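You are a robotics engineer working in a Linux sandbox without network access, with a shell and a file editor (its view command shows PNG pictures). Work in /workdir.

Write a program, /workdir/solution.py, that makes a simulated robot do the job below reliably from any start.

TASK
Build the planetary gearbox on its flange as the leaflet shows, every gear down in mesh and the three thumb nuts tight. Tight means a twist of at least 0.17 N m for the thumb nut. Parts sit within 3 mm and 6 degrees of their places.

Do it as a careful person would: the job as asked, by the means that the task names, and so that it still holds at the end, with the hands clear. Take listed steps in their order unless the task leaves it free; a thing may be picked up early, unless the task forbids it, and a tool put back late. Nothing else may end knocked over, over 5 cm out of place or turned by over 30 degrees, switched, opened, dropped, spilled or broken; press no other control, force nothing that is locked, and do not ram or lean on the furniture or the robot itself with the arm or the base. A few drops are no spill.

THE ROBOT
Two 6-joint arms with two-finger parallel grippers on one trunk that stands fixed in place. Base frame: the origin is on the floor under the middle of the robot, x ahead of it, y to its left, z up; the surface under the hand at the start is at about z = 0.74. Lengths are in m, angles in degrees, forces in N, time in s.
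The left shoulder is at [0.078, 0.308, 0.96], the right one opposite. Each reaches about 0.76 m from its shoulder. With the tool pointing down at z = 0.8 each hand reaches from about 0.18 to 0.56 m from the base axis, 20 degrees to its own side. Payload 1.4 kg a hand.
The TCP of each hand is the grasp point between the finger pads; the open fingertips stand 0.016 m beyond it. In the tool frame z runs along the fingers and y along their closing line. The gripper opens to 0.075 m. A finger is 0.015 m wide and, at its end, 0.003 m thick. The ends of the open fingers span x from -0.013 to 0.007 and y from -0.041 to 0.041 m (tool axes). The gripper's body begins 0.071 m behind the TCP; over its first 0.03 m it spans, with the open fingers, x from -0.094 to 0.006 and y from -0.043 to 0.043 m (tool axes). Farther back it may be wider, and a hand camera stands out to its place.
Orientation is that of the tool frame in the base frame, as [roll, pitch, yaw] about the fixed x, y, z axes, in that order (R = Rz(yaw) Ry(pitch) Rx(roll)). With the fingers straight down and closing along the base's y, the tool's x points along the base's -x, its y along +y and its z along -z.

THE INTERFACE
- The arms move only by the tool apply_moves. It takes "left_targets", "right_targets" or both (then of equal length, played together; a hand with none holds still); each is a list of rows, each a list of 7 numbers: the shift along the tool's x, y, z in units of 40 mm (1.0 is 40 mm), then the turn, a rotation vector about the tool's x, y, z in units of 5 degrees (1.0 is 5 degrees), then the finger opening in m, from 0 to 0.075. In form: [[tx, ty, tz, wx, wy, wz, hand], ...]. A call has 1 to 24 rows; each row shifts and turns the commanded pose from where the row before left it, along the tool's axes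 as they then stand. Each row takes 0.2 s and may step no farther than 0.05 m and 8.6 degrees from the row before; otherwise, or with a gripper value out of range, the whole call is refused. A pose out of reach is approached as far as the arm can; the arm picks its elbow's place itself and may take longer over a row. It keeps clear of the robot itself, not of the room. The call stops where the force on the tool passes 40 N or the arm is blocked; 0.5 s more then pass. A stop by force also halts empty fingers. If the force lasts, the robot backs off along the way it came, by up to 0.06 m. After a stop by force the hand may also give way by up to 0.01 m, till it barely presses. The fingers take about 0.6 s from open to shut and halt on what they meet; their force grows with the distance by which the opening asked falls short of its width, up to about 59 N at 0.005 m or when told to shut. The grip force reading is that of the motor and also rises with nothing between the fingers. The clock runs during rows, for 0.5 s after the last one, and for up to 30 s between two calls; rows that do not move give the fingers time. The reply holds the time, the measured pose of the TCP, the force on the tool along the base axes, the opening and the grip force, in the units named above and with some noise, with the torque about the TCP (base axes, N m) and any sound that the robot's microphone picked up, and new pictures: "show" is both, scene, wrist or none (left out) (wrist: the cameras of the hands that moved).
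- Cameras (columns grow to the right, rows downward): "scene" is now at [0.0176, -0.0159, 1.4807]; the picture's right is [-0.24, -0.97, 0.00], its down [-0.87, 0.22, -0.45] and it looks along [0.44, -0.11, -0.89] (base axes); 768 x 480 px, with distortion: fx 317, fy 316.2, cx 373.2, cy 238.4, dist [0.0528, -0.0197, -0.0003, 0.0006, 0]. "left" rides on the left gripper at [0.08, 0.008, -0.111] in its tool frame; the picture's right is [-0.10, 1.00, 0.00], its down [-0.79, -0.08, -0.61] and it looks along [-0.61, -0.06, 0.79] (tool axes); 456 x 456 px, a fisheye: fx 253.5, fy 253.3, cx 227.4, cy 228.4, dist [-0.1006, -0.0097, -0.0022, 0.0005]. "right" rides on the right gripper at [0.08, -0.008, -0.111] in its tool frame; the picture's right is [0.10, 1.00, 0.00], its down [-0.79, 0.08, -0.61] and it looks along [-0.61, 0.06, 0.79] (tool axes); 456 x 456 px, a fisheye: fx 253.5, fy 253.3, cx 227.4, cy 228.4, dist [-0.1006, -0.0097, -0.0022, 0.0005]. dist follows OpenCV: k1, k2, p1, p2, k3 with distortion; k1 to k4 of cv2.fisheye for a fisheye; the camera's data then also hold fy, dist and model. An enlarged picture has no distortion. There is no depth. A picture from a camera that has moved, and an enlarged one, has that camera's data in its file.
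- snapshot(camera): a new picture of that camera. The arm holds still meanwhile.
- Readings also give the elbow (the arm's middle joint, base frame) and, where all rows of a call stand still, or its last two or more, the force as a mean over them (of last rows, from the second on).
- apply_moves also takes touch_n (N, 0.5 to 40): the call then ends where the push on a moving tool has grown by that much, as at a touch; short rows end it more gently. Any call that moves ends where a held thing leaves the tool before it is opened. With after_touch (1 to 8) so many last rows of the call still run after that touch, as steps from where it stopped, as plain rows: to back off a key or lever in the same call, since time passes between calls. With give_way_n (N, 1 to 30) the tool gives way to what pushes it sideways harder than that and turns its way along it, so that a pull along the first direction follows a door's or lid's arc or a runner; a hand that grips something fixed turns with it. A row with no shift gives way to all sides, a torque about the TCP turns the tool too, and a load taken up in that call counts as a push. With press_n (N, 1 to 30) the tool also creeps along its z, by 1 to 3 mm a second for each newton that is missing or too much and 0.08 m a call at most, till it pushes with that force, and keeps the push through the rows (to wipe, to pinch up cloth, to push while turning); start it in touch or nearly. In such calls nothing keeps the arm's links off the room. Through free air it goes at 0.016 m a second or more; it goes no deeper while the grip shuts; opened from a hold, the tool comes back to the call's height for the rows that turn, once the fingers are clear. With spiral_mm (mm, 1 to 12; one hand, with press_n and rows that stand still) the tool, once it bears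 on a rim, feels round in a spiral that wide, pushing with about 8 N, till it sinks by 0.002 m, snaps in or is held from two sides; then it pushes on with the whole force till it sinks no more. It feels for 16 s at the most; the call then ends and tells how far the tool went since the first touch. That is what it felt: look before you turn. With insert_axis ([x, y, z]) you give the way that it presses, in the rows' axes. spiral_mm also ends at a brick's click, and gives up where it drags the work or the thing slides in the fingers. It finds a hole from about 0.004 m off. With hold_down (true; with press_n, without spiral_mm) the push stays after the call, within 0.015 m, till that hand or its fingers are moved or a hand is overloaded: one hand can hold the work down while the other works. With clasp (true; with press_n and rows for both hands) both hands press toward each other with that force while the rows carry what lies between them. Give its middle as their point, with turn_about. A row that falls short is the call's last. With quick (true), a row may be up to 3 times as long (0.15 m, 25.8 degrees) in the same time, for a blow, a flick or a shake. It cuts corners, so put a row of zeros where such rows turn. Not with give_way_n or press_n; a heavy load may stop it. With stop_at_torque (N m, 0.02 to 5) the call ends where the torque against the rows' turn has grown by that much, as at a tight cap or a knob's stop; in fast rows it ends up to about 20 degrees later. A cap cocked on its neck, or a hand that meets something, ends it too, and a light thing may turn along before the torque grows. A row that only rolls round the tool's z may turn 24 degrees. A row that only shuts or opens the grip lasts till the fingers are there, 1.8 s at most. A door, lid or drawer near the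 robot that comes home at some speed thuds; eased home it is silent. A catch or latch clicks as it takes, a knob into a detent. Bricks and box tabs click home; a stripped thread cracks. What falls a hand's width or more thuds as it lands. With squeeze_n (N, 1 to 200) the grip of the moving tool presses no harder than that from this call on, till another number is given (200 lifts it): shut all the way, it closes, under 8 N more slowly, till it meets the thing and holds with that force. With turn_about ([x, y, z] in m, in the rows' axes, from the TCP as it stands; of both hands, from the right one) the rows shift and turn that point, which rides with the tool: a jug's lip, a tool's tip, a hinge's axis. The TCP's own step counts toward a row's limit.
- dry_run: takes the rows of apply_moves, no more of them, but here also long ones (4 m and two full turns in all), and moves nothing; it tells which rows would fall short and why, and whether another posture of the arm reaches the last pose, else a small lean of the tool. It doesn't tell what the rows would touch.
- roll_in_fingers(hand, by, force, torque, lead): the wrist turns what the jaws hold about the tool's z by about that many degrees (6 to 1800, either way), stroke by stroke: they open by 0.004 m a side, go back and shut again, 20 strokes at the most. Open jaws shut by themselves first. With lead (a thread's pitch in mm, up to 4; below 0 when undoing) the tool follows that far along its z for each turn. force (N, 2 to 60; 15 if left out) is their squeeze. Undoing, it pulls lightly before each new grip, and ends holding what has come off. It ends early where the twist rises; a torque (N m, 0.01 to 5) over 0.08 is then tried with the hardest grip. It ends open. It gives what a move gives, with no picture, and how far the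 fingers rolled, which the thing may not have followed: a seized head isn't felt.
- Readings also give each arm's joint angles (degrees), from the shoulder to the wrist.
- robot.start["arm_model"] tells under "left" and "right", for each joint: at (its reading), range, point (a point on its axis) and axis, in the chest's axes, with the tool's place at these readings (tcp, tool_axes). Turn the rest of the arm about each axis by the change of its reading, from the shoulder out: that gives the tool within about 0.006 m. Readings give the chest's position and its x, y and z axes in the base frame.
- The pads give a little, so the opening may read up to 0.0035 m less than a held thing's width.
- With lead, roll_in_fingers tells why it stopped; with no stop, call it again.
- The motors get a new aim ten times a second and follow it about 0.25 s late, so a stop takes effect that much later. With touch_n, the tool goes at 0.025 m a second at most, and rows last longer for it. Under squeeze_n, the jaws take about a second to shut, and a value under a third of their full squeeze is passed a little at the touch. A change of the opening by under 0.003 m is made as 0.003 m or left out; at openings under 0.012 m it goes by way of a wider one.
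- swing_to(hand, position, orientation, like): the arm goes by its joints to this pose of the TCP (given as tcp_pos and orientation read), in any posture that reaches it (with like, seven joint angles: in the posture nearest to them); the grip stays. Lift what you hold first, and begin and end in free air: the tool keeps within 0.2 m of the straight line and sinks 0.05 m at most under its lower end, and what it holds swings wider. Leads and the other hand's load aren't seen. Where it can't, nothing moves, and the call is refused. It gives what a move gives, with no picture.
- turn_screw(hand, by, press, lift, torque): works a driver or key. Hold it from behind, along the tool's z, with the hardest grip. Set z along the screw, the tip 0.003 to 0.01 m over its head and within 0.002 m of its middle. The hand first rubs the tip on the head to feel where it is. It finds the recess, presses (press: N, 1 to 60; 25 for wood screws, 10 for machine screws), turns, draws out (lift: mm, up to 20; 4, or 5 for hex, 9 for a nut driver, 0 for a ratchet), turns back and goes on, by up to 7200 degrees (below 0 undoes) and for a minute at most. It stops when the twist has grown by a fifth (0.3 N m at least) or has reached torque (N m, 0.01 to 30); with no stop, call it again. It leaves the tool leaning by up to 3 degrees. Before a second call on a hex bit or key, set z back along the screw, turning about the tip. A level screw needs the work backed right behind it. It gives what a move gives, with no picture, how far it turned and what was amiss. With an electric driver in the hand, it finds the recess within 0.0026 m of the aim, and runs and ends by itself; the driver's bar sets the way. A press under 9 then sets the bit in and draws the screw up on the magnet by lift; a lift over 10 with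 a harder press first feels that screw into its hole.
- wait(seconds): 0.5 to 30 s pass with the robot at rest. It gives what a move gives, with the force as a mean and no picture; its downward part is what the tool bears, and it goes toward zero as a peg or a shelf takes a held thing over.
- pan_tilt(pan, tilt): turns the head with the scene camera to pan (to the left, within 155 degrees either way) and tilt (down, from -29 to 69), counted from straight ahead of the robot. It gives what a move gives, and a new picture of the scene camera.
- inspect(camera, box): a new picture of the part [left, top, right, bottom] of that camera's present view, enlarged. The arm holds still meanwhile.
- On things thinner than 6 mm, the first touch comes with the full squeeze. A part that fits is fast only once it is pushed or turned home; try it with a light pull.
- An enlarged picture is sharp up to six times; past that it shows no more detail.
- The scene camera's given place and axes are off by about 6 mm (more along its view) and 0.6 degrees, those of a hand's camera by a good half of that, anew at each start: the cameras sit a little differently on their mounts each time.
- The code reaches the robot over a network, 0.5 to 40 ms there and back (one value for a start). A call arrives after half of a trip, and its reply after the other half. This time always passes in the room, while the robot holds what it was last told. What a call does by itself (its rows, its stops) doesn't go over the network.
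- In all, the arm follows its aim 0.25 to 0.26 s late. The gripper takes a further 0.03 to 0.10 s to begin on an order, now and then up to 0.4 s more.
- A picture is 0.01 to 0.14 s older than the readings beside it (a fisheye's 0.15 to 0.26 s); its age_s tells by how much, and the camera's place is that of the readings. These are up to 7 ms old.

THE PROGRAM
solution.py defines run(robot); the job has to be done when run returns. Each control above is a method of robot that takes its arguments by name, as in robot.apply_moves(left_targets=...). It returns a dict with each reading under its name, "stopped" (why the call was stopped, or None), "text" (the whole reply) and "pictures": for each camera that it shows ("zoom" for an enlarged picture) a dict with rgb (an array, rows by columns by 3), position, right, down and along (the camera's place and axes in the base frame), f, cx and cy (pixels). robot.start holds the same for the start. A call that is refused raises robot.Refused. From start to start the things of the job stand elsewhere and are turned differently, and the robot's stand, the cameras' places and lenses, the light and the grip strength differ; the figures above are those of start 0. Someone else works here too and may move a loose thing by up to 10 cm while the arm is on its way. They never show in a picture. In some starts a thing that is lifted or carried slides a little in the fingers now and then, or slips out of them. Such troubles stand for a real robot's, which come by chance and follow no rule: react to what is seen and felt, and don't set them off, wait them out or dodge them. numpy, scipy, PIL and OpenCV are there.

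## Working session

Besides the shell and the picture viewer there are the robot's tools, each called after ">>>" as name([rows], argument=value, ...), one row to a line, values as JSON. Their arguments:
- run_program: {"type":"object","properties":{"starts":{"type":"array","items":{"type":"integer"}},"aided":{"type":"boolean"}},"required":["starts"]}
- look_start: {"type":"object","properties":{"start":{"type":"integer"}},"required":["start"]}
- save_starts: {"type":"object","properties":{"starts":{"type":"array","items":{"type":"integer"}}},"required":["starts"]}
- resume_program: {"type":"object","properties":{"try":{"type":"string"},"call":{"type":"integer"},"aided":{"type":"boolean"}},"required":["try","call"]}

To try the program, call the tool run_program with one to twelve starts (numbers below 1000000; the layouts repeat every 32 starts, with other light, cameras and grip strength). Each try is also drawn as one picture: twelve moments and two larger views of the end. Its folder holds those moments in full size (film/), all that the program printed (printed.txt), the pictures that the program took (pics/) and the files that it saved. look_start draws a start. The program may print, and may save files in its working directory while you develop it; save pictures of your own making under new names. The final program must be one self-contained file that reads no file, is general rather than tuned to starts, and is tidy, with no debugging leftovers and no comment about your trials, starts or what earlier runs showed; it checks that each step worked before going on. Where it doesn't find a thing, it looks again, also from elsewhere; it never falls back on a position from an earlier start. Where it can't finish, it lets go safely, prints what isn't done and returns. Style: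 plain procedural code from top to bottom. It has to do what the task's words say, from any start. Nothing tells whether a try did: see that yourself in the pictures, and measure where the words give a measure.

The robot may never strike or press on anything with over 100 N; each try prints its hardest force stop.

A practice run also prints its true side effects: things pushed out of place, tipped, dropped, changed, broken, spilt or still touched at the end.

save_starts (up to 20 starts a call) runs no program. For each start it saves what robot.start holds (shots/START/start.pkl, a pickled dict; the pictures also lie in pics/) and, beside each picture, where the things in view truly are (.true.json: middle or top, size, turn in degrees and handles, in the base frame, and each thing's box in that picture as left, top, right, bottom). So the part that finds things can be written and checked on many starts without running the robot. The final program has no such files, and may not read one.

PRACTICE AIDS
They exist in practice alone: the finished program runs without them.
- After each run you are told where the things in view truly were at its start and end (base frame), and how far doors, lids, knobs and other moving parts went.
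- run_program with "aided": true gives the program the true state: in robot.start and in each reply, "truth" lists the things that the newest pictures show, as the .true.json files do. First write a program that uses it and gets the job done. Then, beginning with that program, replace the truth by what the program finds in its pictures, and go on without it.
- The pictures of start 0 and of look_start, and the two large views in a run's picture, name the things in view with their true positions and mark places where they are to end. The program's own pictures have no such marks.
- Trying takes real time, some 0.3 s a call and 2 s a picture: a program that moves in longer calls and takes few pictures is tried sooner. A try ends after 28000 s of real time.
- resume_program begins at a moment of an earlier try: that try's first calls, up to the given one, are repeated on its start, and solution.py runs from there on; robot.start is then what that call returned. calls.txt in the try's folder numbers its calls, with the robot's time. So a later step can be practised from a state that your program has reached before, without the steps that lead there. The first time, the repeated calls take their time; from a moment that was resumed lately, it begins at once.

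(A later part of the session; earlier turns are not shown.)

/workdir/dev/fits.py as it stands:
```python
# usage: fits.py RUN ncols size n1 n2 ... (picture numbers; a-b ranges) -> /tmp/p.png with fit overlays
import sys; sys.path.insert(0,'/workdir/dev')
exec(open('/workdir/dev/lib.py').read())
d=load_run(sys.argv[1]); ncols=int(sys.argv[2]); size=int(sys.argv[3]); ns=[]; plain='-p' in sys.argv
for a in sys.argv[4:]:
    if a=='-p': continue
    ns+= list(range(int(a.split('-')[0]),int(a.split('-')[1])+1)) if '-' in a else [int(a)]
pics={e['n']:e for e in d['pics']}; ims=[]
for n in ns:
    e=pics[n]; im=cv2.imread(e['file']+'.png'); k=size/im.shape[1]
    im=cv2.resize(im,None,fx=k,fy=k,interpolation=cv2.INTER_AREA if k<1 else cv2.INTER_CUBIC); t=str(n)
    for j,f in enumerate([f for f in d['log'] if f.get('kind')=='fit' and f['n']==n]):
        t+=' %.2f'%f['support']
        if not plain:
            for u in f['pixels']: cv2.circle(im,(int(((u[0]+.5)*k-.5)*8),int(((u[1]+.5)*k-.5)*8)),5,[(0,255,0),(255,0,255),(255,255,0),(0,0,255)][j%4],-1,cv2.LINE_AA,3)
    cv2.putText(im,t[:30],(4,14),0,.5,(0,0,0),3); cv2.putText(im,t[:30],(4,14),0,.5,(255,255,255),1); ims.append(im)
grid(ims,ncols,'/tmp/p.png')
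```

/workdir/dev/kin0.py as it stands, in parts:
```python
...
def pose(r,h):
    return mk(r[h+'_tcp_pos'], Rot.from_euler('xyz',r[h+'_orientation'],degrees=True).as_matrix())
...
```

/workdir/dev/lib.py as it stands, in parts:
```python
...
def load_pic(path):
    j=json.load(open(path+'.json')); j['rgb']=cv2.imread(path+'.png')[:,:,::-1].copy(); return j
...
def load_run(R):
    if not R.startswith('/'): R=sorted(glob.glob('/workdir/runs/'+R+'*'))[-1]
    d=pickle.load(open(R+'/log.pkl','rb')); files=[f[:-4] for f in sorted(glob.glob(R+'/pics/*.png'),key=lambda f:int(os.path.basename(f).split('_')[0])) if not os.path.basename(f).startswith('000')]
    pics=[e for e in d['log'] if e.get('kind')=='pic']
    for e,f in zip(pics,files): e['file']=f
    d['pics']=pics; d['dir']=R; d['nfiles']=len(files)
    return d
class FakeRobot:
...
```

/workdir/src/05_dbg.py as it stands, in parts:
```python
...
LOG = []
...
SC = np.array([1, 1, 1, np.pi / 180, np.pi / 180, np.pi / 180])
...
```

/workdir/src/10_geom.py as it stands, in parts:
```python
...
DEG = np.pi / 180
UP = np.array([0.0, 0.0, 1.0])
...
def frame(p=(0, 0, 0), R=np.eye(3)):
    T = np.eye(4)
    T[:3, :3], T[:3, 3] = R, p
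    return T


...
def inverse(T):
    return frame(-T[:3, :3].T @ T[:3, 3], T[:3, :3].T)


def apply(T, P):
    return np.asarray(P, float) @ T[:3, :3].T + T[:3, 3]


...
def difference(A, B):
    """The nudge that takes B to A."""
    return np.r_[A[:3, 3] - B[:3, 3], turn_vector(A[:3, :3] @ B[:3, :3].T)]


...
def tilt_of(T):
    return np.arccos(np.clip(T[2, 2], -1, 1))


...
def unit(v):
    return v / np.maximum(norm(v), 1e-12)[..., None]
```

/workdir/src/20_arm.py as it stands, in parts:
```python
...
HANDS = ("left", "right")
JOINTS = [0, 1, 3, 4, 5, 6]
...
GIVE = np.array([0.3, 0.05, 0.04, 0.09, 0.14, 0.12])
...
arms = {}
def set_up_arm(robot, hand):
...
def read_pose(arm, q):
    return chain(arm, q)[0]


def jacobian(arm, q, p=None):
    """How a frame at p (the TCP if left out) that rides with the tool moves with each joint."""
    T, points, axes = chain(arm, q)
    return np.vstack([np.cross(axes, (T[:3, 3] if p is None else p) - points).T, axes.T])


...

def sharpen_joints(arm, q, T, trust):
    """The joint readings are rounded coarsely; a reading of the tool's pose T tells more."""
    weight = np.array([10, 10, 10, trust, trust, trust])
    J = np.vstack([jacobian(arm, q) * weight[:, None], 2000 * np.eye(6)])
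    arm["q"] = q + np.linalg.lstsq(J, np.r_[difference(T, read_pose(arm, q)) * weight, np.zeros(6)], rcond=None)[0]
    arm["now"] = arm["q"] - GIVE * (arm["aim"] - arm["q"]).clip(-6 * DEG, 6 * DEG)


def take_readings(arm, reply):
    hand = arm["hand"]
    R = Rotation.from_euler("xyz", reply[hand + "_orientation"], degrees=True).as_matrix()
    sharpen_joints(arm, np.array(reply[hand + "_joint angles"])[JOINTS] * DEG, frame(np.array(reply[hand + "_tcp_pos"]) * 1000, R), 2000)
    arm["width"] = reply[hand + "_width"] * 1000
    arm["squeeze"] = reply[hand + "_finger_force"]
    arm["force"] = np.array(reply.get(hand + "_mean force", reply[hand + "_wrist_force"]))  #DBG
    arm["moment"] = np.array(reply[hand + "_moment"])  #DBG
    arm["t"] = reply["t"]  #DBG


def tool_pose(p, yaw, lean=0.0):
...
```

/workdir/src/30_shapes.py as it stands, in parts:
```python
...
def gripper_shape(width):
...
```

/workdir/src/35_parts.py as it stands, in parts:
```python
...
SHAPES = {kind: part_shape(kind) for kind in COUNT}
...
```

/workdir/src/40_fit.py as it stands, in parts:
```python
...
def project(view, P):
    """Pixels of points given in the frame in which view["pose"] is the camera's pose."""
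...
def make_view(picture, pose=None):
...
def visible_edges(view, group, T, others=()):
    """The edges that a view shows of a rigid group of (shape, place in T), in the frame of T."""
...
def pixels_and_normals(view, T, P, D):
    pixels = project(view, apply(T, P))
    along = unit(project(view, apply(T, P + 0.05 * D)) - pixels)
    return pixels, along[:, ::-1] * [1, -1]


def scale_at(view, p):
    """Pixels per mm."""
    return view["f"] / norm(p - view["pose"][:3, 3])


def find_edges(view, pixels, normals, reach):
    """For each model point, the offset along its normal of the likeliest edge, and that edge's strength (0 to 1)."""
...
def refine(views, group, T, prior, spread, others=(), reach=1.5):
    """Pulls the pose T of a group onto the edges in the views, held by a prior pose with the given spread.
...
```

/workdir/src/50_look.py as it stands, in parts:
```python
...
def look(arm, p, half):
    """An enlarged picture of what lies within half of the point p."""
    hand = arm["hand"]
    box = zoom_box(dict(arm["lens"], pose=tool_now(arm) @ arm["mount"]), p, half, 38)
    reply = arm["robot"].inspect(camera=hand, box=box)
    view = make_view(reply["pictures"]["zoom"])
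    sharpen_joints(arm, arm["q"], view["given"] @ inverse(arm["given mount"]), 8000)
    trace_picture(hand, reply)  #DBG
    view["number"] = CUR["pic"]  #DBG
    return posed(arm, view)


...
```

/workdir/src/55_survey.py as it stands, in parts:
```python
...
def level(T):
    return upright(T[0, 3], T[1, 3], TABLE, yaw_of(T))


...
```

```bash
cd /workdir; python3 dev/fits.py 012 3 480 73 74 79 80 89 90; cat > /tmp/a.py <<'EOF'
exec(open('/workdir/dev/lib.py').read())
d=load_run('012'); 
for h in HANDS: set_up_arm(FakeRobot(dict(d['start'])),h)
last=None
for e in d['log']:
    if e['kind']=='move': last=e
    if e['kind']=='pic' and e['camera']!='scene' and last is not None and e['n']>30 and e['n']<100:
        h=e['camera']
        if last['hand']==h: print(e['n'],h,(e['q'][h]-last['q'])/DEG, difference(read_pose(arms[h],e['q'][h]),read_pose(arms[h],last['q']))/SC, (last['path'][-1]-last['q'])/DEG)
        last=None
EOF
python3 /tmp/a.py | head -30
```

```text
31 left [ 0.02  0.01 -0.02 -0.01 -0.01  0.01] [-0.01 -0.22  0.03 -0.02 -0.01 -0.01] [ 1.35 -0.65  1.34  3.1  -2.21  1.36]
32 left [-0.01  0.01  0.02 -0.01 -0.03  0.03] [-0.11  0.04 -0.11 -0.01  0.04  0.04] [ 1.12 -0.68  1.75  3.37 -2.64  1.18]
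33 left [-0.    0.01  0.01  0.01  0.01  0.02] [-0.02  0.07 -0.06  0.02  0.01  0.02] [ 0.08 -0.12 -0.11 -0.1  -0.03 -0.01]
34 left [ 0.08  0.03 -0.06  0.03 -0.01  0.07] [ 0.2  -0.71  0.02 -0.01 -0.   -0.01] [ 0.05 -0.24  0.82 -0.24 -0.04 -0.06]
35 left [ 0.07  0.02 -0.06  0.01  0.02  0.09] [ 0.29 -0.53  0.07  0.03 -0.02  0.02] [ 0.06 -0.39  1.28 -0.48 -0.01  0.02]
36 left [ 0.09  0.02 -0.06  0.02  0.    0.08] [ 0.23 -0.75  0.05  0.01 -0.01 -0.01] [ 0.09 -0.15 -0.25  0.15 -0.02  0.03]
37 left [-0.06 -0.06  0.06 -0.01 -0.05 -0.08] [ 0.09  0.37  0.13 -0.04  0.04 -0.01] [ 0.13 -0.51 -0.01 -0.06 -0.02  0.09]
39 left [-0.08 -0.03  0.06  0.01 -0.04 -0.06] [ 0.09  0.51 -0.01 -0.    0.05  0.02] [ 0.18 -0.42  0.05 -0.08 -0.03  0.08]
41 left [-0.03 -0.04  0.07  0.02 -0.03 -0.04] [-0.17  0.35  0.04  0.01  0.05 -0.01] [ 0.22 -0.37  0.07 -0.11 -0.05  0.09]
43 left [-0.06 -0.05  0.05  0.04 -0.01 -0.03] [0.05 0.45 0.22 0.01 0.03 0.03] [ 0.08 -0.35 -0.    0.04 -0.03  0.06]
45 left [-0.04 -0.03  0.03  0.02  0.02 -0.08] [ 0.13  0.38  0.08  0.03  0.   -0.04] [ 0.25 -0.24 -0.06 -0.04 -0.    0.04]
46 left [-0.01 -0.03 -0.    0.01 -0.   -0.01] [ 0.02  0.02  0.18 -0.01 -0.02 -0.  ] [ 0.09 -0.31 -0.14 -0.04  0.01  0.01]
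47 left [ 0.03 -0.03  0.03  0.03  0.01  0.01] [-0.26 -0.09  0.13  0.02  0.02 -0.03] [ 0.03 -0.32 -0.17  0.02 -0.05  0.02]
48 left [-0.02 -0.    0.03  0.03  0.01 -0.01] [-0.22  0.28 -0.03  0.03  0.05  0.01] [ 0.09 -0.17 -0.2   0.06 -0.03  0.05]
49 left [-0.06 -0.05  0.05  0.03 -0.03 -0.09] [ 0.05  0.47  0.12 -0.    0.04 -0.03] [ 0.14 -0.22 -0.3   0.04 -0.02  0.09]
51 left [-0.07 -0.03  0.04 -0.    0.   -0.03] [0.22 0.46 0.07 0.01 0.   0.04] [ 0.22 -0.23 -0.23  0.01  0.02  0.19]
53 left [-0.07 -0.05  0.06  0.   -0.01 -0.08] [ 0.18  0.49  0.13 -0.    0.01 -0.02] [ 0.13 -0.23 -0.24  0.02 -0.03  0.1 ]
55 left [-0.07 -0.05  0.06 -0.01 -0.02 -0.06] [ 0.17  0.46  0.09 -0.01  0.02  0.01] [ 0.17 -0.23 -0.24 -0.    0.05  0.03]
57 left [-0.02 -0.03  0.06  0.   -0.01 -0.04] [-0.13  0.3   0.01  0.01  0.03 -0.02] [ 0.16 -0.23 -0.24  0.02 -0.02  0.22]
59 left [-0.09 -0.03  0.05  0.01 -0.04 -0.06] [ 0.18  0.56  0.01 -0.01  0.05  0.04] [ 0.16 -0.09 -0.35  0.1  -0.13  0.11]
60 right [-0.02  0.03 -0.08  0.01 -0.01  0.  ] [ 0.32  0.06  0.08  0.03 -0.02 -0.02] [-0.01  0.1  -0.65  0.29  0.07  0.08]
61 right [-0.01  0.05 -0.09  0.02  0.    0.02] [ 0.36  0.08  0.01  0.01 -0.02 -0.04] [ 0.03  0.02 -0.34  0.21  0.16  0.17]
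62 right [-0.    0.07 -0.07 -0.02 -0.03 -0.02] [ 0.25  0.18 -0.26  0.04  0.    0.02] [-0.13  0.08 -0.42  0.05 -0.01  0.01]
63 right [-0.03  0.   -0.01 -0.02  0.02 -0.03] [ 0.32 -0.07 -0.    0.01 -0.03  0.  ] [-0.05 -0.02 -0.41  0.1   0.11 -0.01]
65 right [ 0.01  0.04 -0.02 -0.04  0.04 -0.03] [ 0.16  0.12 -0.24 -0.01 -0.04  0.04] [-0.16  0.07 -0.56  0.21  0.09 -0.01]
67 right [-0.03  0.02 -0.04 -0.04 -0.01 -0.05] [ 0.37  0.11 -0.02  0.05 -0.02  0.02] [-0.12  0.05 -0.47  0.07 -0.03 -0.06]
69 right [-0.04  0.04 -0.02 -0.01 -0.02 -0.05] [ 0.29 -0.06 -0.19  0.    0.01  0.02] [-0.07  0.05 -0.48  0.11  0.03  0.03]
71 right [-0.06  0.02 -0.03 -0.02 -0.02 -0.03] [ 0.42 -0.05 -0.02  0.03  0.   -0.03] [-0.07 -0.05 -0.31 -0.03  0.04  0.  ]
72 left [ 0.07  0.05 -0.03  0.01  0.01  0.05] [ 0.14 -0.26 -0.09  0.    0.03 -0.02] [ 0.21 -0.25 -0.21  0.09 -0.03  0.11]
73 left [ 0.06  0.02 -0.02  0.01  0.03  0.09] [ 0.1  -0.23 -0.05  0.02  0.02  0.03] [ 0.13 -0.33 -0.21  0.04  0.04  0.19]
```

View /tmp/p.png

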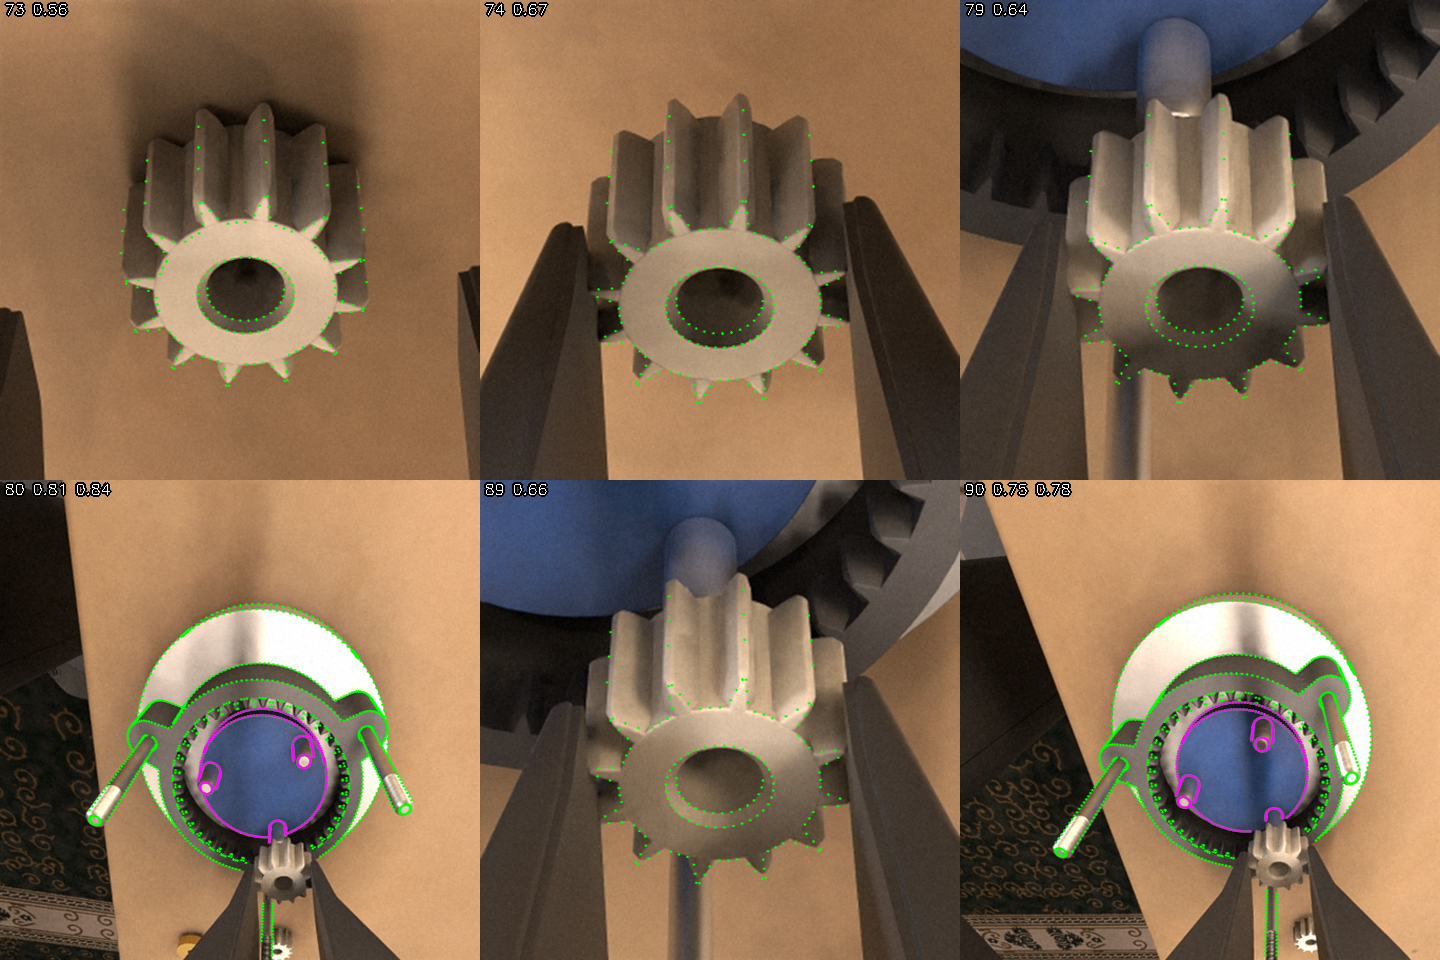

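```bash
cd /workdir; cat > /tmp/a.py <<'EOF'
exec(open('/workdir/dev/lib.py').read())
d=load_run('007_start3')
e=d['log'][10]; print(type(e), {k:(type(v).__name__) for k,v in e.items()})
from collections import Counter
print(Counter((e.get('kind'),e.get('tag'),e.get('name')) for e in d['log']))
for e in d['log']:
    if e.get('tag')=='cal' and e.get('kind')=='pic': print({k:(v if k not in('truth',) else 0) for k,v in e.items()}); break
EOF
python3 /tmp/a.py | cut -c1-1800; cat runs/012_start3/pics/$(ls runs/012_start3/pics | grep json | sed -n 50p)
```

```text
<class 'dict'> {'kind': 'str', 'tag': 'str', 'camera': 'str', 'n': 'int', 'truth': 'list', 'q': 'dict', 'aim': 'dict', 'width': 'dict', 'idx': 'int', 'file': 'str'}
Counter({('move', 'cal', None): 90, ('pic', 'cal', None): 88, ('move', 'lash', None): 20, ('pic', 'lash', None): 20, ('pic', 'scene', None): 16, ('pic', 'finger', None): 16, ('move', 'finger', None): 13, ('move', '', None): 4, ('move', 'scene', None): 1})
{'kind': 'pic', 'tag': 'cal', 'camera': 'left', 'n': 17, 'truth': 0, 'q': {'left': array([0.41, 0.58, 1.44, 1.14, 1.59, 0.81]), 'right': array([-0.98,  0.11,  1.63,  1.4 ,  1.58, -0.13])}, 'aim': {'left': array([0.41, 0.6 , 1.42, 1.16, 1.6 , 0.81]), 'right': array([-0.98,  0.12,  1.61,  1.4 ,  1.57, -0.11])}, 'width': {'left': 75.0, 'right': 75.0}, 'idx': 0, 'file': '/workdir/runs/007_start3/pics/026_zoom'}
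{"position": [0.33, 0.213, 0.929], "right": [0.425, 0.9051, -0.0042], "down": [0.7421, -0.3458, 0.5742], "along": [0.5183, -0.2472, -0.8187], "f": 1035.0, "cx": 220.6, "cy": 440.8, "age_s": 0.21}
```

```bash
cd /workdir; cat > /tmp/a.py <<'EOF'
exec(open('/workdir/dev/lib.py').read())
d=load_run('012'); s=d['start']
for h in HANDS:
    print({k:v for k,v in s['pictures'][h].items() if k!='rgb'})
    print(s[h+'_tcp_pos'],s[h+'_orientation'],s[h+'_joint angles']); print(s['arm_model'][h])
for h in HANDS: set_up_arm(FakeRobot(dict(s)),h); print(arms[h]['given mount'])
# offset between camera's given place and the last move's pose, in tool axes
last=None; R={'left':[],'right':[]}
for e in d['log']:
    if e['kind']=='move': last=e
    if e['kind']=='pic' and e['camera']!='scene' and last is not None:
        h=e['camera']
        if last['hand']==h:
            j=json.load(open(e['file']+'.json')); C=frame(np.array(j['position'])*1000,Rotation.from_matrix(np.array([j['right'],j['down'],j['along']]).T).as_matrix())
            M=inverse(read_pose(arms[h],last['q']))@C; R[h].append(difference(M,arms[h]['given mount'])/SC)
        last=None
for h in R: print(h,len(R[h]),np.mean(R[h],0),np.std(R[h],0))
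EOF
python3 /tmp/a.py | cut -c1-900; sed -n 40,44p runs/012_start3/calls.txt | cut -c1-600
```

```text
{'position': array([0.23, 0.13, 1.11]), 'right': array([ 0.1 ,  0.99, -0.01]), 'down': array([ 0.79, -0.07,  0.61]), 'along': array([ 0.61, -0.07, -0.79]), 'f': 253.5, 'cx': 227.4, 'cy': 228.4, 'fy': 253.3, 'dist': array([-0.1 , -0.01, -0.  ,  0.  ]), 'model': 'fisheye', 'age_s': 0.195}
[0.3125, 0.1171, 0.9992] [-179.2, 0.1, 179.7] [31.4, 16.7, 0.0, 81.0, 81.8, 89.4, 31.2]
{'at': [31.41, 16.69, 0.0, 81.01, 81.81, 89.41, 31.15], 'range': [[-148.0, 173.0], [-88.0, 118.0], [0.0, 0.0], [2.0, 175.0], [-88.0, 88.0], [2.0, 178.0], [-118.0, 118.0]], 'point': [[0.06, 0.3, -0.0409], [0.0771, 0.2896, 0.0], [0.0771, 0.2896, 0.0], [0.1418, 0.25, 0.2529], [0.3559, 0.1193, 0.2795], [0.3901, 0.0984, 0.2058], [0.3565, 0.1186, 0.1702]], 'axis': [[0.0, 0.0, -1.0], [0.5211, 0.8535, 0.0], [0.0, 0.0, 0.0], [0.5211, 0.8535, 0.0], [0.5211, 0.8535, 0.0], [0.8535, -0.5211, 0.0085], [-0.0019, 0.0131, 0.9999]], 'slides': [False, False, False, False, False, False, False], 'tcp': [0.3127, 0.117, 0.0391], 'tool_axes': [[-1.0, 0.0045, -0.002], [0.0045, 0.9999, -0.0131], [0.0019, -0.0131, -0.9999]]}
{'position': array([ 0.18, -0.09,  1.12]), 'right': array([-0.11,  0.99,  0.  ]), 'down': array([0.78, 0.09, 0.62]), 'along': array([ 0.61,  0.07, -0.79]), 'f': 253.5, 'cx': 227.4, 'cy': 228.4, 'fy': 253.3, 'dist': array([-0.1 , -0.01, -0.  ,  0.  ]), 'model': 'fisheye', 'age_s': 0.236}
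[0.2602, -0.084, 1.0089] [179.9, 0.4, -179.3] [41.7, 11.9, 0.0, 84.7, 82.9, 90.2, 41.0]
{'at': [41.67, 11.91, 0.0, 84.75, 82.95, 90.23, 41.01], 'range': [[-148.0, 173.0], [-88.0, 118.0], [0.0, 0.0], [2.0, 175.0], [-88.0, 88.0], [2.0, 178.0], [-118.0, 118.0]], 'point': [[0.06, -0.3, -0.0409], [0.0749, -0.2867, 0.0], [0.0749, -0.2867, 0.0], [0.1156, -0.2505, 0.2583], [0.3026, -0.084, 0.2895], [0.3325, -0.0575, 0.2158], [0.3033, -0.0837, 0.1802]], 'axis': [[0.0, 0.0, 1.0], [-0.6649, 0.747, 0.0], [0.0, 0.0, 0.0], [-0.6649, 0.747, 0.0], [-0.6649, 0.747, 0.0], [-0.7469, -0.6648, -0.0069], [0.0078, 0.0017, -1.0]], 'slides': [False, False, False, False, False, False, False], 'tcp': [0.2603, -0.084, 0.0489], 'tool_axes': [[-0.9999, -0.0116, -0.0078], [-0.0116, 0.9999, 0.0016], [0.0078, 0.0017, -1.0]]}
[[  -0.1    -0.79   -0.61   79.53]
 [   1.     -0.08   -0.06    8.39]
 [  -0.     -0.61    0.79 -110.78]
 [   0.      0.      0.      1.  ]]
[[   0.1    -0.79   -0.61   80.22]
 [   1.      0.08    0.06   -6.88]
 [  -0.     -0.61    0.79 -111.24]
 [   0.      0.      0.      1.  ]]
left 63 [ 0.71  0.07 -0.13  0.02  0.01  0.  ] [0.51 0.45 0.16 0.02 0.02 0.02]
right 15 [-0.25 -0.24  0.23 -0.   -0.02  0.  ] [0.37 0.19 0.18 0.02 0.02 0.02]
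40 60.8 s apply_moves
41 61.8 s apply_moves
42 65.1 s apply_moves
43 66.0 s apply_moves
44 67.8 s apply_moves
```

```bash
cd /workdir; cat > /tmp/a.py <<'EOF'
exec(open('/workdir/dev/lib.py').read())
np.set_printoptions(precision=6)
d=load_run('012'); s=d['start']
for h in HANDS: print(s['pictures'][h]['position'],s['pictures'][h]['right'])
np.set_printoptions(precision=2)
for h in HANDS: set_up_arm(FakeRobot(dict(s)),h)
last=None
# q of pic entries was sharpened by the in-run camera place: back out the in-run place
for e in d['log']:
    if e['kind']=='move': last=e
    if e['kind']=='pic' and e['camera']!='scene' and last is not None:
        h=e['camera']
        if last['hand']==h and e['n']<75:
            j=json.load(open(e['file']+'.json'))
            C=read_pose(arms[h],e['q'][h])@arms[h]['given mount']; C0=read_pose(arms[h],last['q'])@arms[h]['given mount']
            print(e['n'],h,np.array(j['position'])*1000,C[:3,3],(C-C0)[:3,3],last['q']/DEG)
        last=None
EOF
python3 /tmp/a.py | cut -c1-200
```

```text
[0.233  0.1271 1.1096] [ 0.1008  0.9948 -0.0127]
[ 0.1793 -0.0921  1.1195] [-0.1101  0.9939  0.0012]
8 left [ 309.   310.6 1043.6] [ 308.98  310.58 1043.51] [-0.03  0.03  0.14] [-0.43 22.31 88.17 68.69 89.91 -0.22]
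9 left [ 309.   310.4 1043.5] [ 309.    310.38 1043.39] [-0.09  0.01  0.15] [-0.4  22.29 88.19 68.61 89.9  -0.2 ]
10 left [ 333.   130.9 1005.1] [ 333.09  130.74 1005.2 ] [ 0.05  0.2  -0.09] [33.17 33.59 75.49 59.7  89.51  0.13]
11 left [309.2 154.7 937.8] [309.26 154.72 938.08] [-0.01 -0.03 -0.35] [ 31.99  13.87 113.43  17.52  89.29  -0.59]
12 left [ 338.9  -32.1 1003.8] [ 338.52  -31.78 1003.7 ] [-0.01 -0.21 -0.21] [34.99 50.52 52.32 79.5  90.33 68.79]
13 left [ 336.   134.2 1003.7] [ 336.2   133.93 1003.7 ] [-0.07  0.28  0.22] [32.28 43.39 66.09 73.4  89.78  0.54]
14 left [ 494.6  192.  1004.3] [ 494.57  191.59 1004.29] [0.34 0.81 0.07] [ 29.32  50.9   51.69  79.68  90.22 -67.33]
15 left [346.3 211.5 994.6] [346.52 211.32 994.75] [-0.04  0.14 -0.03] [ 26.17  20.67  93.98  48.29  80.28 -23.5 ]
16 right [ 308.8 -305.6 1043.3] [ 308.91 -305.59 1043.41] [-0.01 -0.01 -0.08] [ 0.13 22.31 88.14 68.49 89.59  0.22]
17 right [ 308.8 -305.6 1043.2] [ 308.88 -305.59 1043.26] [ 0.01 -0.01 -0.02] [ 0.13 22.29 88.2  68.42 89.59  0.22]
18 right [ 345.   -66.1 1007.4] [ 344.83  -66.19 1007.48] [ 0.31  0.   -0.34] [40.66 47.23 52.21 69.49 90.01 -0.46]
19 right [324.6 -91.6 937. ] [324.35 -91.74 937.01] [ 0.27  0.14 -0.08] [ 39.29  23.25 100.91  19.78  89.18   0.04]
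20 right [ 332.8  -82.8 1007.4] [ 332.55  -82.98 1007.33] [ 0.14 -0.01 -0.08] [39.44 50.29 52.3  78.61 89.65  0.57]
21 right [ 300.5   69.6 1008.1] [ 300.89   69.65 1008.25] [-0.39  0.39 -0.23] [41.93 52.62 47.8  80.99 89.39 68.41]
22 right [277.4 -39.6 994.1] [277.34 -39.53 994.28] [ 0.26  0.03 -0.24] [44.22 30.81 79.3  51.69 98.14 23.7 ]
23 left [257.7 121.3 932.6] [257.74 120.98 932.52] [0.11 0.42 0.2 ] [45.09 35.28 96.57 50.59 89.11 -2.71]
24 left [258.7 124.9 909.7] [258.78 124.5  909.62] [0.04 0.47 0.2 ] [44.97 37.85 98.56 46.59 90.1  -3.52]
25 left [260.  125.4 914.3] [260.12 125.01 914.33] [0.04 0.43 0.02] [44.73 36.9  98.46 46.89 90.07 -3.64]
26 left [348.8 342.5 908.4] [348.57 342.67 908.32] [ 0.1  -0.47  0.06] [-8.29 42.95 89.48 50.11 90.81  3.7 ]
27 left [351.5 344.3 917.5] [351.44 344.39 917.47] [ 0.03 -0.3   0.03] [-8.41 42.67 87.68 52.28 90.18  3.19]
28 left [322.3  65.3 970.2] [322.24  65.37 970.18] [-0.01 -0.02 -0.06] [34.46 42.19 70.68 60.5  94.43 27.38]
29 left [280.4  68.9 884.5] [280.4   68.92 884.41] [-0.07 -0.01  0.16] [37.61 41.97 92.34 39.94 94.21 29.03]
30 left [238.8  68.2 883.1] [238.79  68.33 883.11] [-0.13 -0.22 -0.01] [ 41.31  35.92 103.11  35.2   95.22  33.36]
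31 left [201.2  70.5 882.3] [201.2   70.6  882.31] [-0.02 -0.17  0.  ] [ 45.03  30.76 111.98  31.41  95.69  37.1 ]
32 left [178.6  75.4 883.1] [178.65  75.38 883.16] [-0.05  0.01 -0.06] [ 47.38  27.9  116.71  30.09  95.69  38.59]
33 left [182.2  74.9 973.3] [182.22  74.93 973.3 ] [-0.02  0.01 -0.04] [ 46.92  17.78 107.4   49.03  95.77  38.49]
34 left [542.3 272.2 923.8] [541.3  272.22 923.62] [ 0.18 -0.69  0.04] [-10.94  64.71  43.92  73.21  89.73  75.66]
35 left [550.2 272.5 903. ] [549.31 272.57 902.89] [ 0.27 -0.59  0.03] [-10.77  68.66  40.71  71.85  89.89  75.61]
36 left [544.9 269.1 904.6] [543.94 269.16 904.47] [ 0.2  -0.77  0.04] [-10.53  68.32  41.51  73.39  89.6   75.56]
37 left [ 307.1  120.9 1002.9] [ 307.25  120.38 1003.01] [0.18 0.45 0.09] [ 45.95  35.37  79.61  68.13  90.01 -21.16]
39 left [305.4 121.  910. ] [305.43 120.62 910.01] [0.17 0.51 0.01] [ 45.98  41.93  90.6   49.77  89.9  -20.71]
41 left [304.7 120.5 909.7] [304.86 120.16 909.68] [-0.05  0.34  0.07] [ 46.    41.91  90.63  49.73  89.54 -20.7 ]
43 left [305.3 120.7 908.8] [305.37 120.41 908.7 ] [0.07 0.42 0.24] [ 45.88  41.9   90.72  49.51  88.9  -20.91]
45 left [304.2 123.1 991.2] [304.17 122.82 991.19] [0.19 0.34 0.12] [ 45.9   35.01  82.79  65.16  89.61 -20.99]
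46 left [329.9 213.6 953.9] [329.94 213.56 953.85] [-0.01  0.04  0.15] [19.51 36.99 88.59 57.2  90.01 -0.15]
47 left [330. 213. 929.] [330.18 213.02 928.93] [-0.21 -0.11  0.16] [19.52 39.3  90.78 52.59 89.99 -0.09]
48 left [329.8 213.7 920.1] [329.84 213.62 920.05] [-0.13  0.21  0.05] [19.4  39.99 91.71 50.81 89.7  -0.  ]
49 left [ 302.3  121.2 1009.8] [ 302.34  120.79 1009.82] [0.17 0.48 0.14] [ 45.48  34.39  79.19  68.82  89.37 -18.61]
51 left [301.1 119.6 923.5] [301.16 119.28 923.51] [0.18 0.43 0.08] [ 45.63  40.12  89.88  51.57  89.32 -18.08]
53 left [301.5 119.9 923. ] [301.57 119.45 923.  ] [0.22 0.5  0.14] [ 45.51  40.11  89.89  51.47  88.79 -18.2 ]
55 left [300.6 119.5 923. ] [300.71 119.06 923.03] [0.19 0.47 0.08] [ 45.54  40.1   89.9   51.43  89.   -17.73]
57 left [302.1 120.5 922.4] [302.29 120.17 922.42] [-0.05  0.28  0.04] [ 45.4   40.08  90.01  51.39  88.59 -18.7 ]
59 left [299.9 122.5 990.5] [299.93 122.08 990.56] [0.23 0.56 0.02] [ 45.52  34.53  83.22  64.2   89.48 -18.19]
60 right [ 392.3 -214.2  916.5] [ 391.87 -214.37  916.41] [0.26 0.03 0.02] [ 26.2   40.41  86.88  47.6   84.81 -33.73]
61 right [ 399.1 -215.6  893.2] [ 398.57 -215.87  893.13] [ 0.26  0.09 -0.02] [ 25.71  43.77  86.81  44.52  84.79 -34.58]
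62 right [ 399.  -214.4  902.5] [ 398.54 -214.56  902.55] [ 0.28  0.11 -0.31] [ 25.89  43.01  85.82  46.44  84.87 -34.49]
63 right [ 229.5   -5.8 1007.7] [ 229.43   -5.74 1007.75] [ 0.26 -0.09 -0.05] [56.34 41.75 63.92 68.78 91.29 14.14]
65 right [233.2  -8.4 981.4] [233.07  -8.53 981.46] [ 0.13  0.1  -0.27] [55.69 41.43 69.92 61.99 91.32 13.7 ]
67 right [233.9  -6.7 982.8] [233.68  -6.77 982.83] [ 0.36  0.01 -0.1 ] [55.66 41.47 69.39 62.02 91.3  14.13]
69 right [233.9  -7.8 983.3] [233.65  -7.9  983.29] [ 0.33 -0.09 -0.18] [55.69 41.44 69.4  62.3  91.6  13.9 ]
71 right [235.8  -7.7 978.9] [235.57  -7.79 978.88] [ 0.39 -0.08 -0.06] [55.49 42.36 69.17 62.27 91.42 13.7 ]
72 left [220.5 321.9 911.8] [220.2  322.15 911.82] [ 0.18 -0.24 -0.06] [-17.62  13.09 131.85  30.77  92.04  17.41]
73 left [222.1 315.1 887.5] [221.85 315.48 887.5 ] [ 0.17 -0.3  -0.03] [-17.72  16.59 134.5   24.29  92.2   20.9 ]
74 left [226.9 317.  901.7] [226.64 317.24 901.59] [ 0.21 -0.24  0.09] [-17.97  13.91 132.9   27.29  92.5   21.3 ]
```

```bash
cd /workdir; python3 - <<'EOF'
import re
s=open('src/50_look.py').read()
s=s.replace('''    sharpen_joints(arm, arm["q"], view["given"] @ inverse(arm["given mount"]), 8000)\n''','')
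open('src/50_look.py','w').write(s)
s=open('src/20_arm.py').read()
old=s[s.index('def sharpen_joints'):s.index('    arm["width"] = reply')]
new='''def take_readings(arm, reply):
    """The joint readings are rounded coarsely, so they are sharpened with the reading of the tool's pose."""
    hand = arm["hand"]
    q = np.array(reply[hand + "_joint angles"])[JOINTS] * DEG
    T = frame(np.array(reply[hand + "_tcp_pos"]) * 1000, Rotation.from_euler("xyz", reply[hand + "_orientation"], degrees=True).as_matrix())
    weight = np.array([10, 10, 10, 2000, 2000, 2000])
    J = np.vstack([jacobian(arm, q) * weight[:, None], 2000 * np.eye(6)])
    arm["q"] = q + np.linalg.lstsq(J, np.r_[difference(T, read_pose(arm, q)) * weight, np.zeros(6)], rcond=None)[0]
    arm["now"] = arm["q"] - GIVE * (arm["aim"] - arm["q"]).clip(-6 * DEG, 6 * DEG)
    LOG.append(dict(kind="read", hand=hand, q=q, T=T))  #DBG
'''
s=s.replace(old,new)
open('src/20_arm.py','w').write(s)
EOF
cat >> dev/lib.py <<'EOF'
def fit_view(d,f):
    e=[p for p in d['pics'] if p['n']==f['n']][0]; v=make_view(load_pic(e['file']),f['pose']); h=e['camera']
    v['blockers']=[((SHAPES[k] if k else gripper_shape(round(e['width'][h]))),T,0.9) for k,T in f['blockers']]
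    return v,[(SHAPES[k],T) for k,T in f['group']],[(SHAPES[k],T) for k,T in f['others']]
def fits_of(d,kind=None,note=None):
    cam={p['n']:p['camera'] for p in d['pics']}
    return [f for f in d['log'] if f.get('kind')=='fit' and cam.get(f['n'],'scene')!='scene' and kind in (None,f['group'][0][0]) and note in (None,f['note'])]
EOF
cat > dev/bias.py <<'EOF'
# free-depth refits of things that stand on the table; feature residuals
exec(open('/workdir/dev/lib.py').read())
from collections import defaultdict
kinds=sys.argv[1].split(','); 
for kind in kinds:
  R=defaultdict(list); Z=[]
  for run in sys.argv[2:]:
    d=load_run(run)
    for f in fits_of(d,kind,''):
        if len(f['group'])>1 or abs(f['T'][2,3]-740)>4 or tilt_of(f['T'])>3*DEG: continue
        v,g,o=fit_view(d,f); T0=level(f['T'])
        T,s,_=refine([v],g,f['T'],f['T'],[9,9,9,.15*DEG,.15*DEG,5*DEG],o,reach=.8)
        Z.append(T[2,3]-740)
        T,s,_=refine([v],g,f['T'],frame((*f['T'][:2,3],740),f['T'][:3,:3]),[9,9,.01,.15*DEG,.15*DEG,5*DEG],o,reach=.8)
        P,D=visible_edges(v,g,T,o); px,nr=pixels_and_normals(v,T,P,D); sc=scale_at(v,T[:3,3]); m,st=find_edges(v,px,nr,max(2,.6*sc))
        rad=unit(P*[1,1,0]); dr=((project(v,apply(T,P+.01*rad))-px)*nr).sum(1)/.01; dz=((project(v,apply(T,P+.01*UP))-px)*nr).sum(1)/.01
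        for p,t,a,b,c,w in zip(P,D,dr,dz,m,st):
            vert=abs(t[2])>.9
            R[(round(float(np.hypot(*p[:2])),1), 'wall' if vert else round(float(p[2]),1))].append((a,b,c,w))
  print(kind,'free z',np.array(Z), 'mean %.2f'%np.mean(Z))
  for k,x in sorted(R.items(),key=str):
    x=np.array(x)
    if len(x)<12*len(Z)**.5: continue
    w=x[:,3].copy(); sol=np.zeros(2)
    for _ in range(5):
        ww=w/(1+((x[:,2]-x[:,:2]@sol)/1.0)**2); sol=np.linalg.solve((x[:,:2].T*ww)@x[:,:2]+np.eye(2)*.5,(x[:,:2].T*ww)@x[:,2])
    print('   ',k,len(x),'strength %.2f'%w.mean(),'dr %.2f dz %.2f'%tuple(sol))
EOF
python3 dev/bias.py planet,bush,blue,cover,flange 012
```

```text
planet free z [4.01 2.79] mean 3.40
    (10.3, 18.0) 48 strength 0.94 dr -0.15 dz -0.16
    (11.5, 18.0) 48 strength 0.94 dr 0.17 dz -0.17
    (12.7, 18.0) 48 strength 0.78 dr -0.11 dz -0.16
    (13.5, 'wall') 41 strength 0.81 dr -0.01 dz 0.00
    (4.1, 17.1) 32 strength 0.91 dr 0.10 dz -0.23
    (5.1, 18.0) 72 strength 0.93 dr 0.04 dz 0.01
    (9.5, 18.0) 72 strength 0.95 dr 0.26 dz -0.29
bush free z [-1.8  -0.71] mean -1.26
    (19.0, 'wall') 32 strength 0.88 dr -0.17 dz -0.00
    (19.0, 17.6) 268 strength 0.88 dr -0.11 dz -0.24
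    (19.0, 9.6) 124 strength 0.78 dr -0.10 dz -0.15
    (9.5, 17.6) 71 strength 0.85 dr -0.01 dz -0.05
    (9.6, 17.6) 63 strength 0.87 dr -0.05 dz -0.44
blue free z [-1.05 -1.12] mean -1.09
    (20.0, 'wall') 28 strength 0.71 dr -0.02 dz -0.00
    (20.6, 'wall') 28 strength 0.75 dr -0.01 dz 0.00
    (24.7, 'wall') 28 strength 0.82 dr -0.10 dz -0.00
    (27.8, 'wall') 28 strength 0.89 dr -0.02 dz 0.00
    (28.0, 'wall') 28 strength 0.90 dr -0.03 dz -0.00
    (28.9, 'wall') 21 strength 0.90 dr -0.06 dz 0.00
    (28.9, 22.0) 110 strength 0.79 dr -0.06 dz -0.24
    (28.9, 30.0) 249 strength 0.90 dr -0.11 dz -0.48
    (29.0, 30.0) 37 strength 0.91 dr -0.14 dz -0.51
cover free z [ 0.45 -0.02 -1.04] mean -0.20
    (13.0, 'wall') 72 strength 0.94 dr -0.02 dz -0.00
    (13.0, 15.0) 136 strength 0.95 dr -0.05 dz 0.17
    (13.0, 27.0) 276 strength 0.92 dr -0.05 dz -0.15
    (44.0, 'wall') 84 strength 0.87 dr -0.14 dz -0.00
    (44.0, 0.0) 350 strength 0.48 dr 0.08 dz -0.07
    (44.0, 15.0) 342 strength 0.80 dr 0.00 dz -0.10
    (5.4, 27.0) 117 strength 0.79 dr -0.00 dz -0.14
    (57.0, 0.0) 24 strength 0.47 dr 0.19 dz 0.30
    (57.0, 15.0) 22 strength 0.76 dr 0.02 dz 0.01
flange free z [ 0.59 -0.06  0.13 -0.22  0.31  1.1   0.67 -0.12  0.8   0.3  -0.38 -0.35  0.13  0.11  0.53  0.92  0.53  0.35  0.45] mean 0.30
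    (10.0, 9.8) 620 strength 0.95 dr 0.07 dz -0.04
    (14.8, 9.8) 352 strength 0.79 dr -0.47 dz 0.76
    (14.9, 9.8) 219 strength 0.91 dr -0.52 dz 0.94
    (15.1, 20.0) 452 strength 0.93 dr 0.07 dz 0.08
    (15.2, 20.0) 885 strength 0.89 dr 0.09 dz 0.10
    (46.6, 'wall') 574 strength 0.91 dr 0.06 dz -0.00
    (46.6, 20.0) 70 strength 0.93 dr 0.22 dz 0.22
    (46.7, 'wall') 82 strength 0.87 dr 0.13 dz 0.00
    (47.0, 'wall') 82 strength 0.95 dr 0.02 dz 0.00
    (47.4, 'wall') 84 strength 0.88 dr 0.01 dz -0.00
    (47.6, 103.0) 97 strength 0.88 dr 0.07 dz 0.21
    (47.9, 'wall') 82 strength 0.90 dr 0.09 dz -0.00
    (48.1, 'wall') 82 strength 0.80 dr 0.16 dz -0.00
    (48.5, 'wall') 82 strength 0.92 dr 0.04 dz -0.00
    (48.7, 'wall') 55 strength 0.85 dr -0.02 dz 0.00
    (49.0, 'wall') 138 strength 0.71 dr -0.24 dz -0.00
    (49.1, 'wall') 139 strength 0.83 dr -0.02 dz 0.00
    (49.4, 'wall') 90 strength 0.87 dr 0.21 dz -0.00
    (49.5, 'wall') 53 strength 0.76 dr 0.27 dz 0.00
    (49.6, 'wall') 82 strength 0.92 dr 0.15 dz -0.00
    (50.0, 'wall') 82 strength 0.92 dr 0.19 dz -0.00
    (50.4, 103.0) 120 strength 0.86 dr 0.04 dz 0.25
    (50.7, 'wall') 96 strength 0.95 dr 0.07 dz -0.00
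    (50.8, 'wall') 62 strength 0.94 dr 0.01 dz -0.00
    (50.9, 'wall') 106 strength 0.94 dr 0.02 dz 0.00
    (51.1, 'wall') 82 strength 0.95 dr 0.05 dz -0.00
    (51.3, 'wall') 119 strength 0.90 dr 0.11 dz -0.00
    (51.4, 'wall') 533 strength 0.93 dr 0.08 dz 0.00
    (51.4, 20.0) 75 strength 0.91 dr 0.11 dz 0.38
    (60.0, 'wall') 722 strength 0.85 dr -0.14 dz -0.00
    (60.0, 0.0) 956 strength 0.71 dr -0.29 dz -0.93
    (60.0, 20.0) 2405 strength 0.95 dr 0.00 dz -0.07
```

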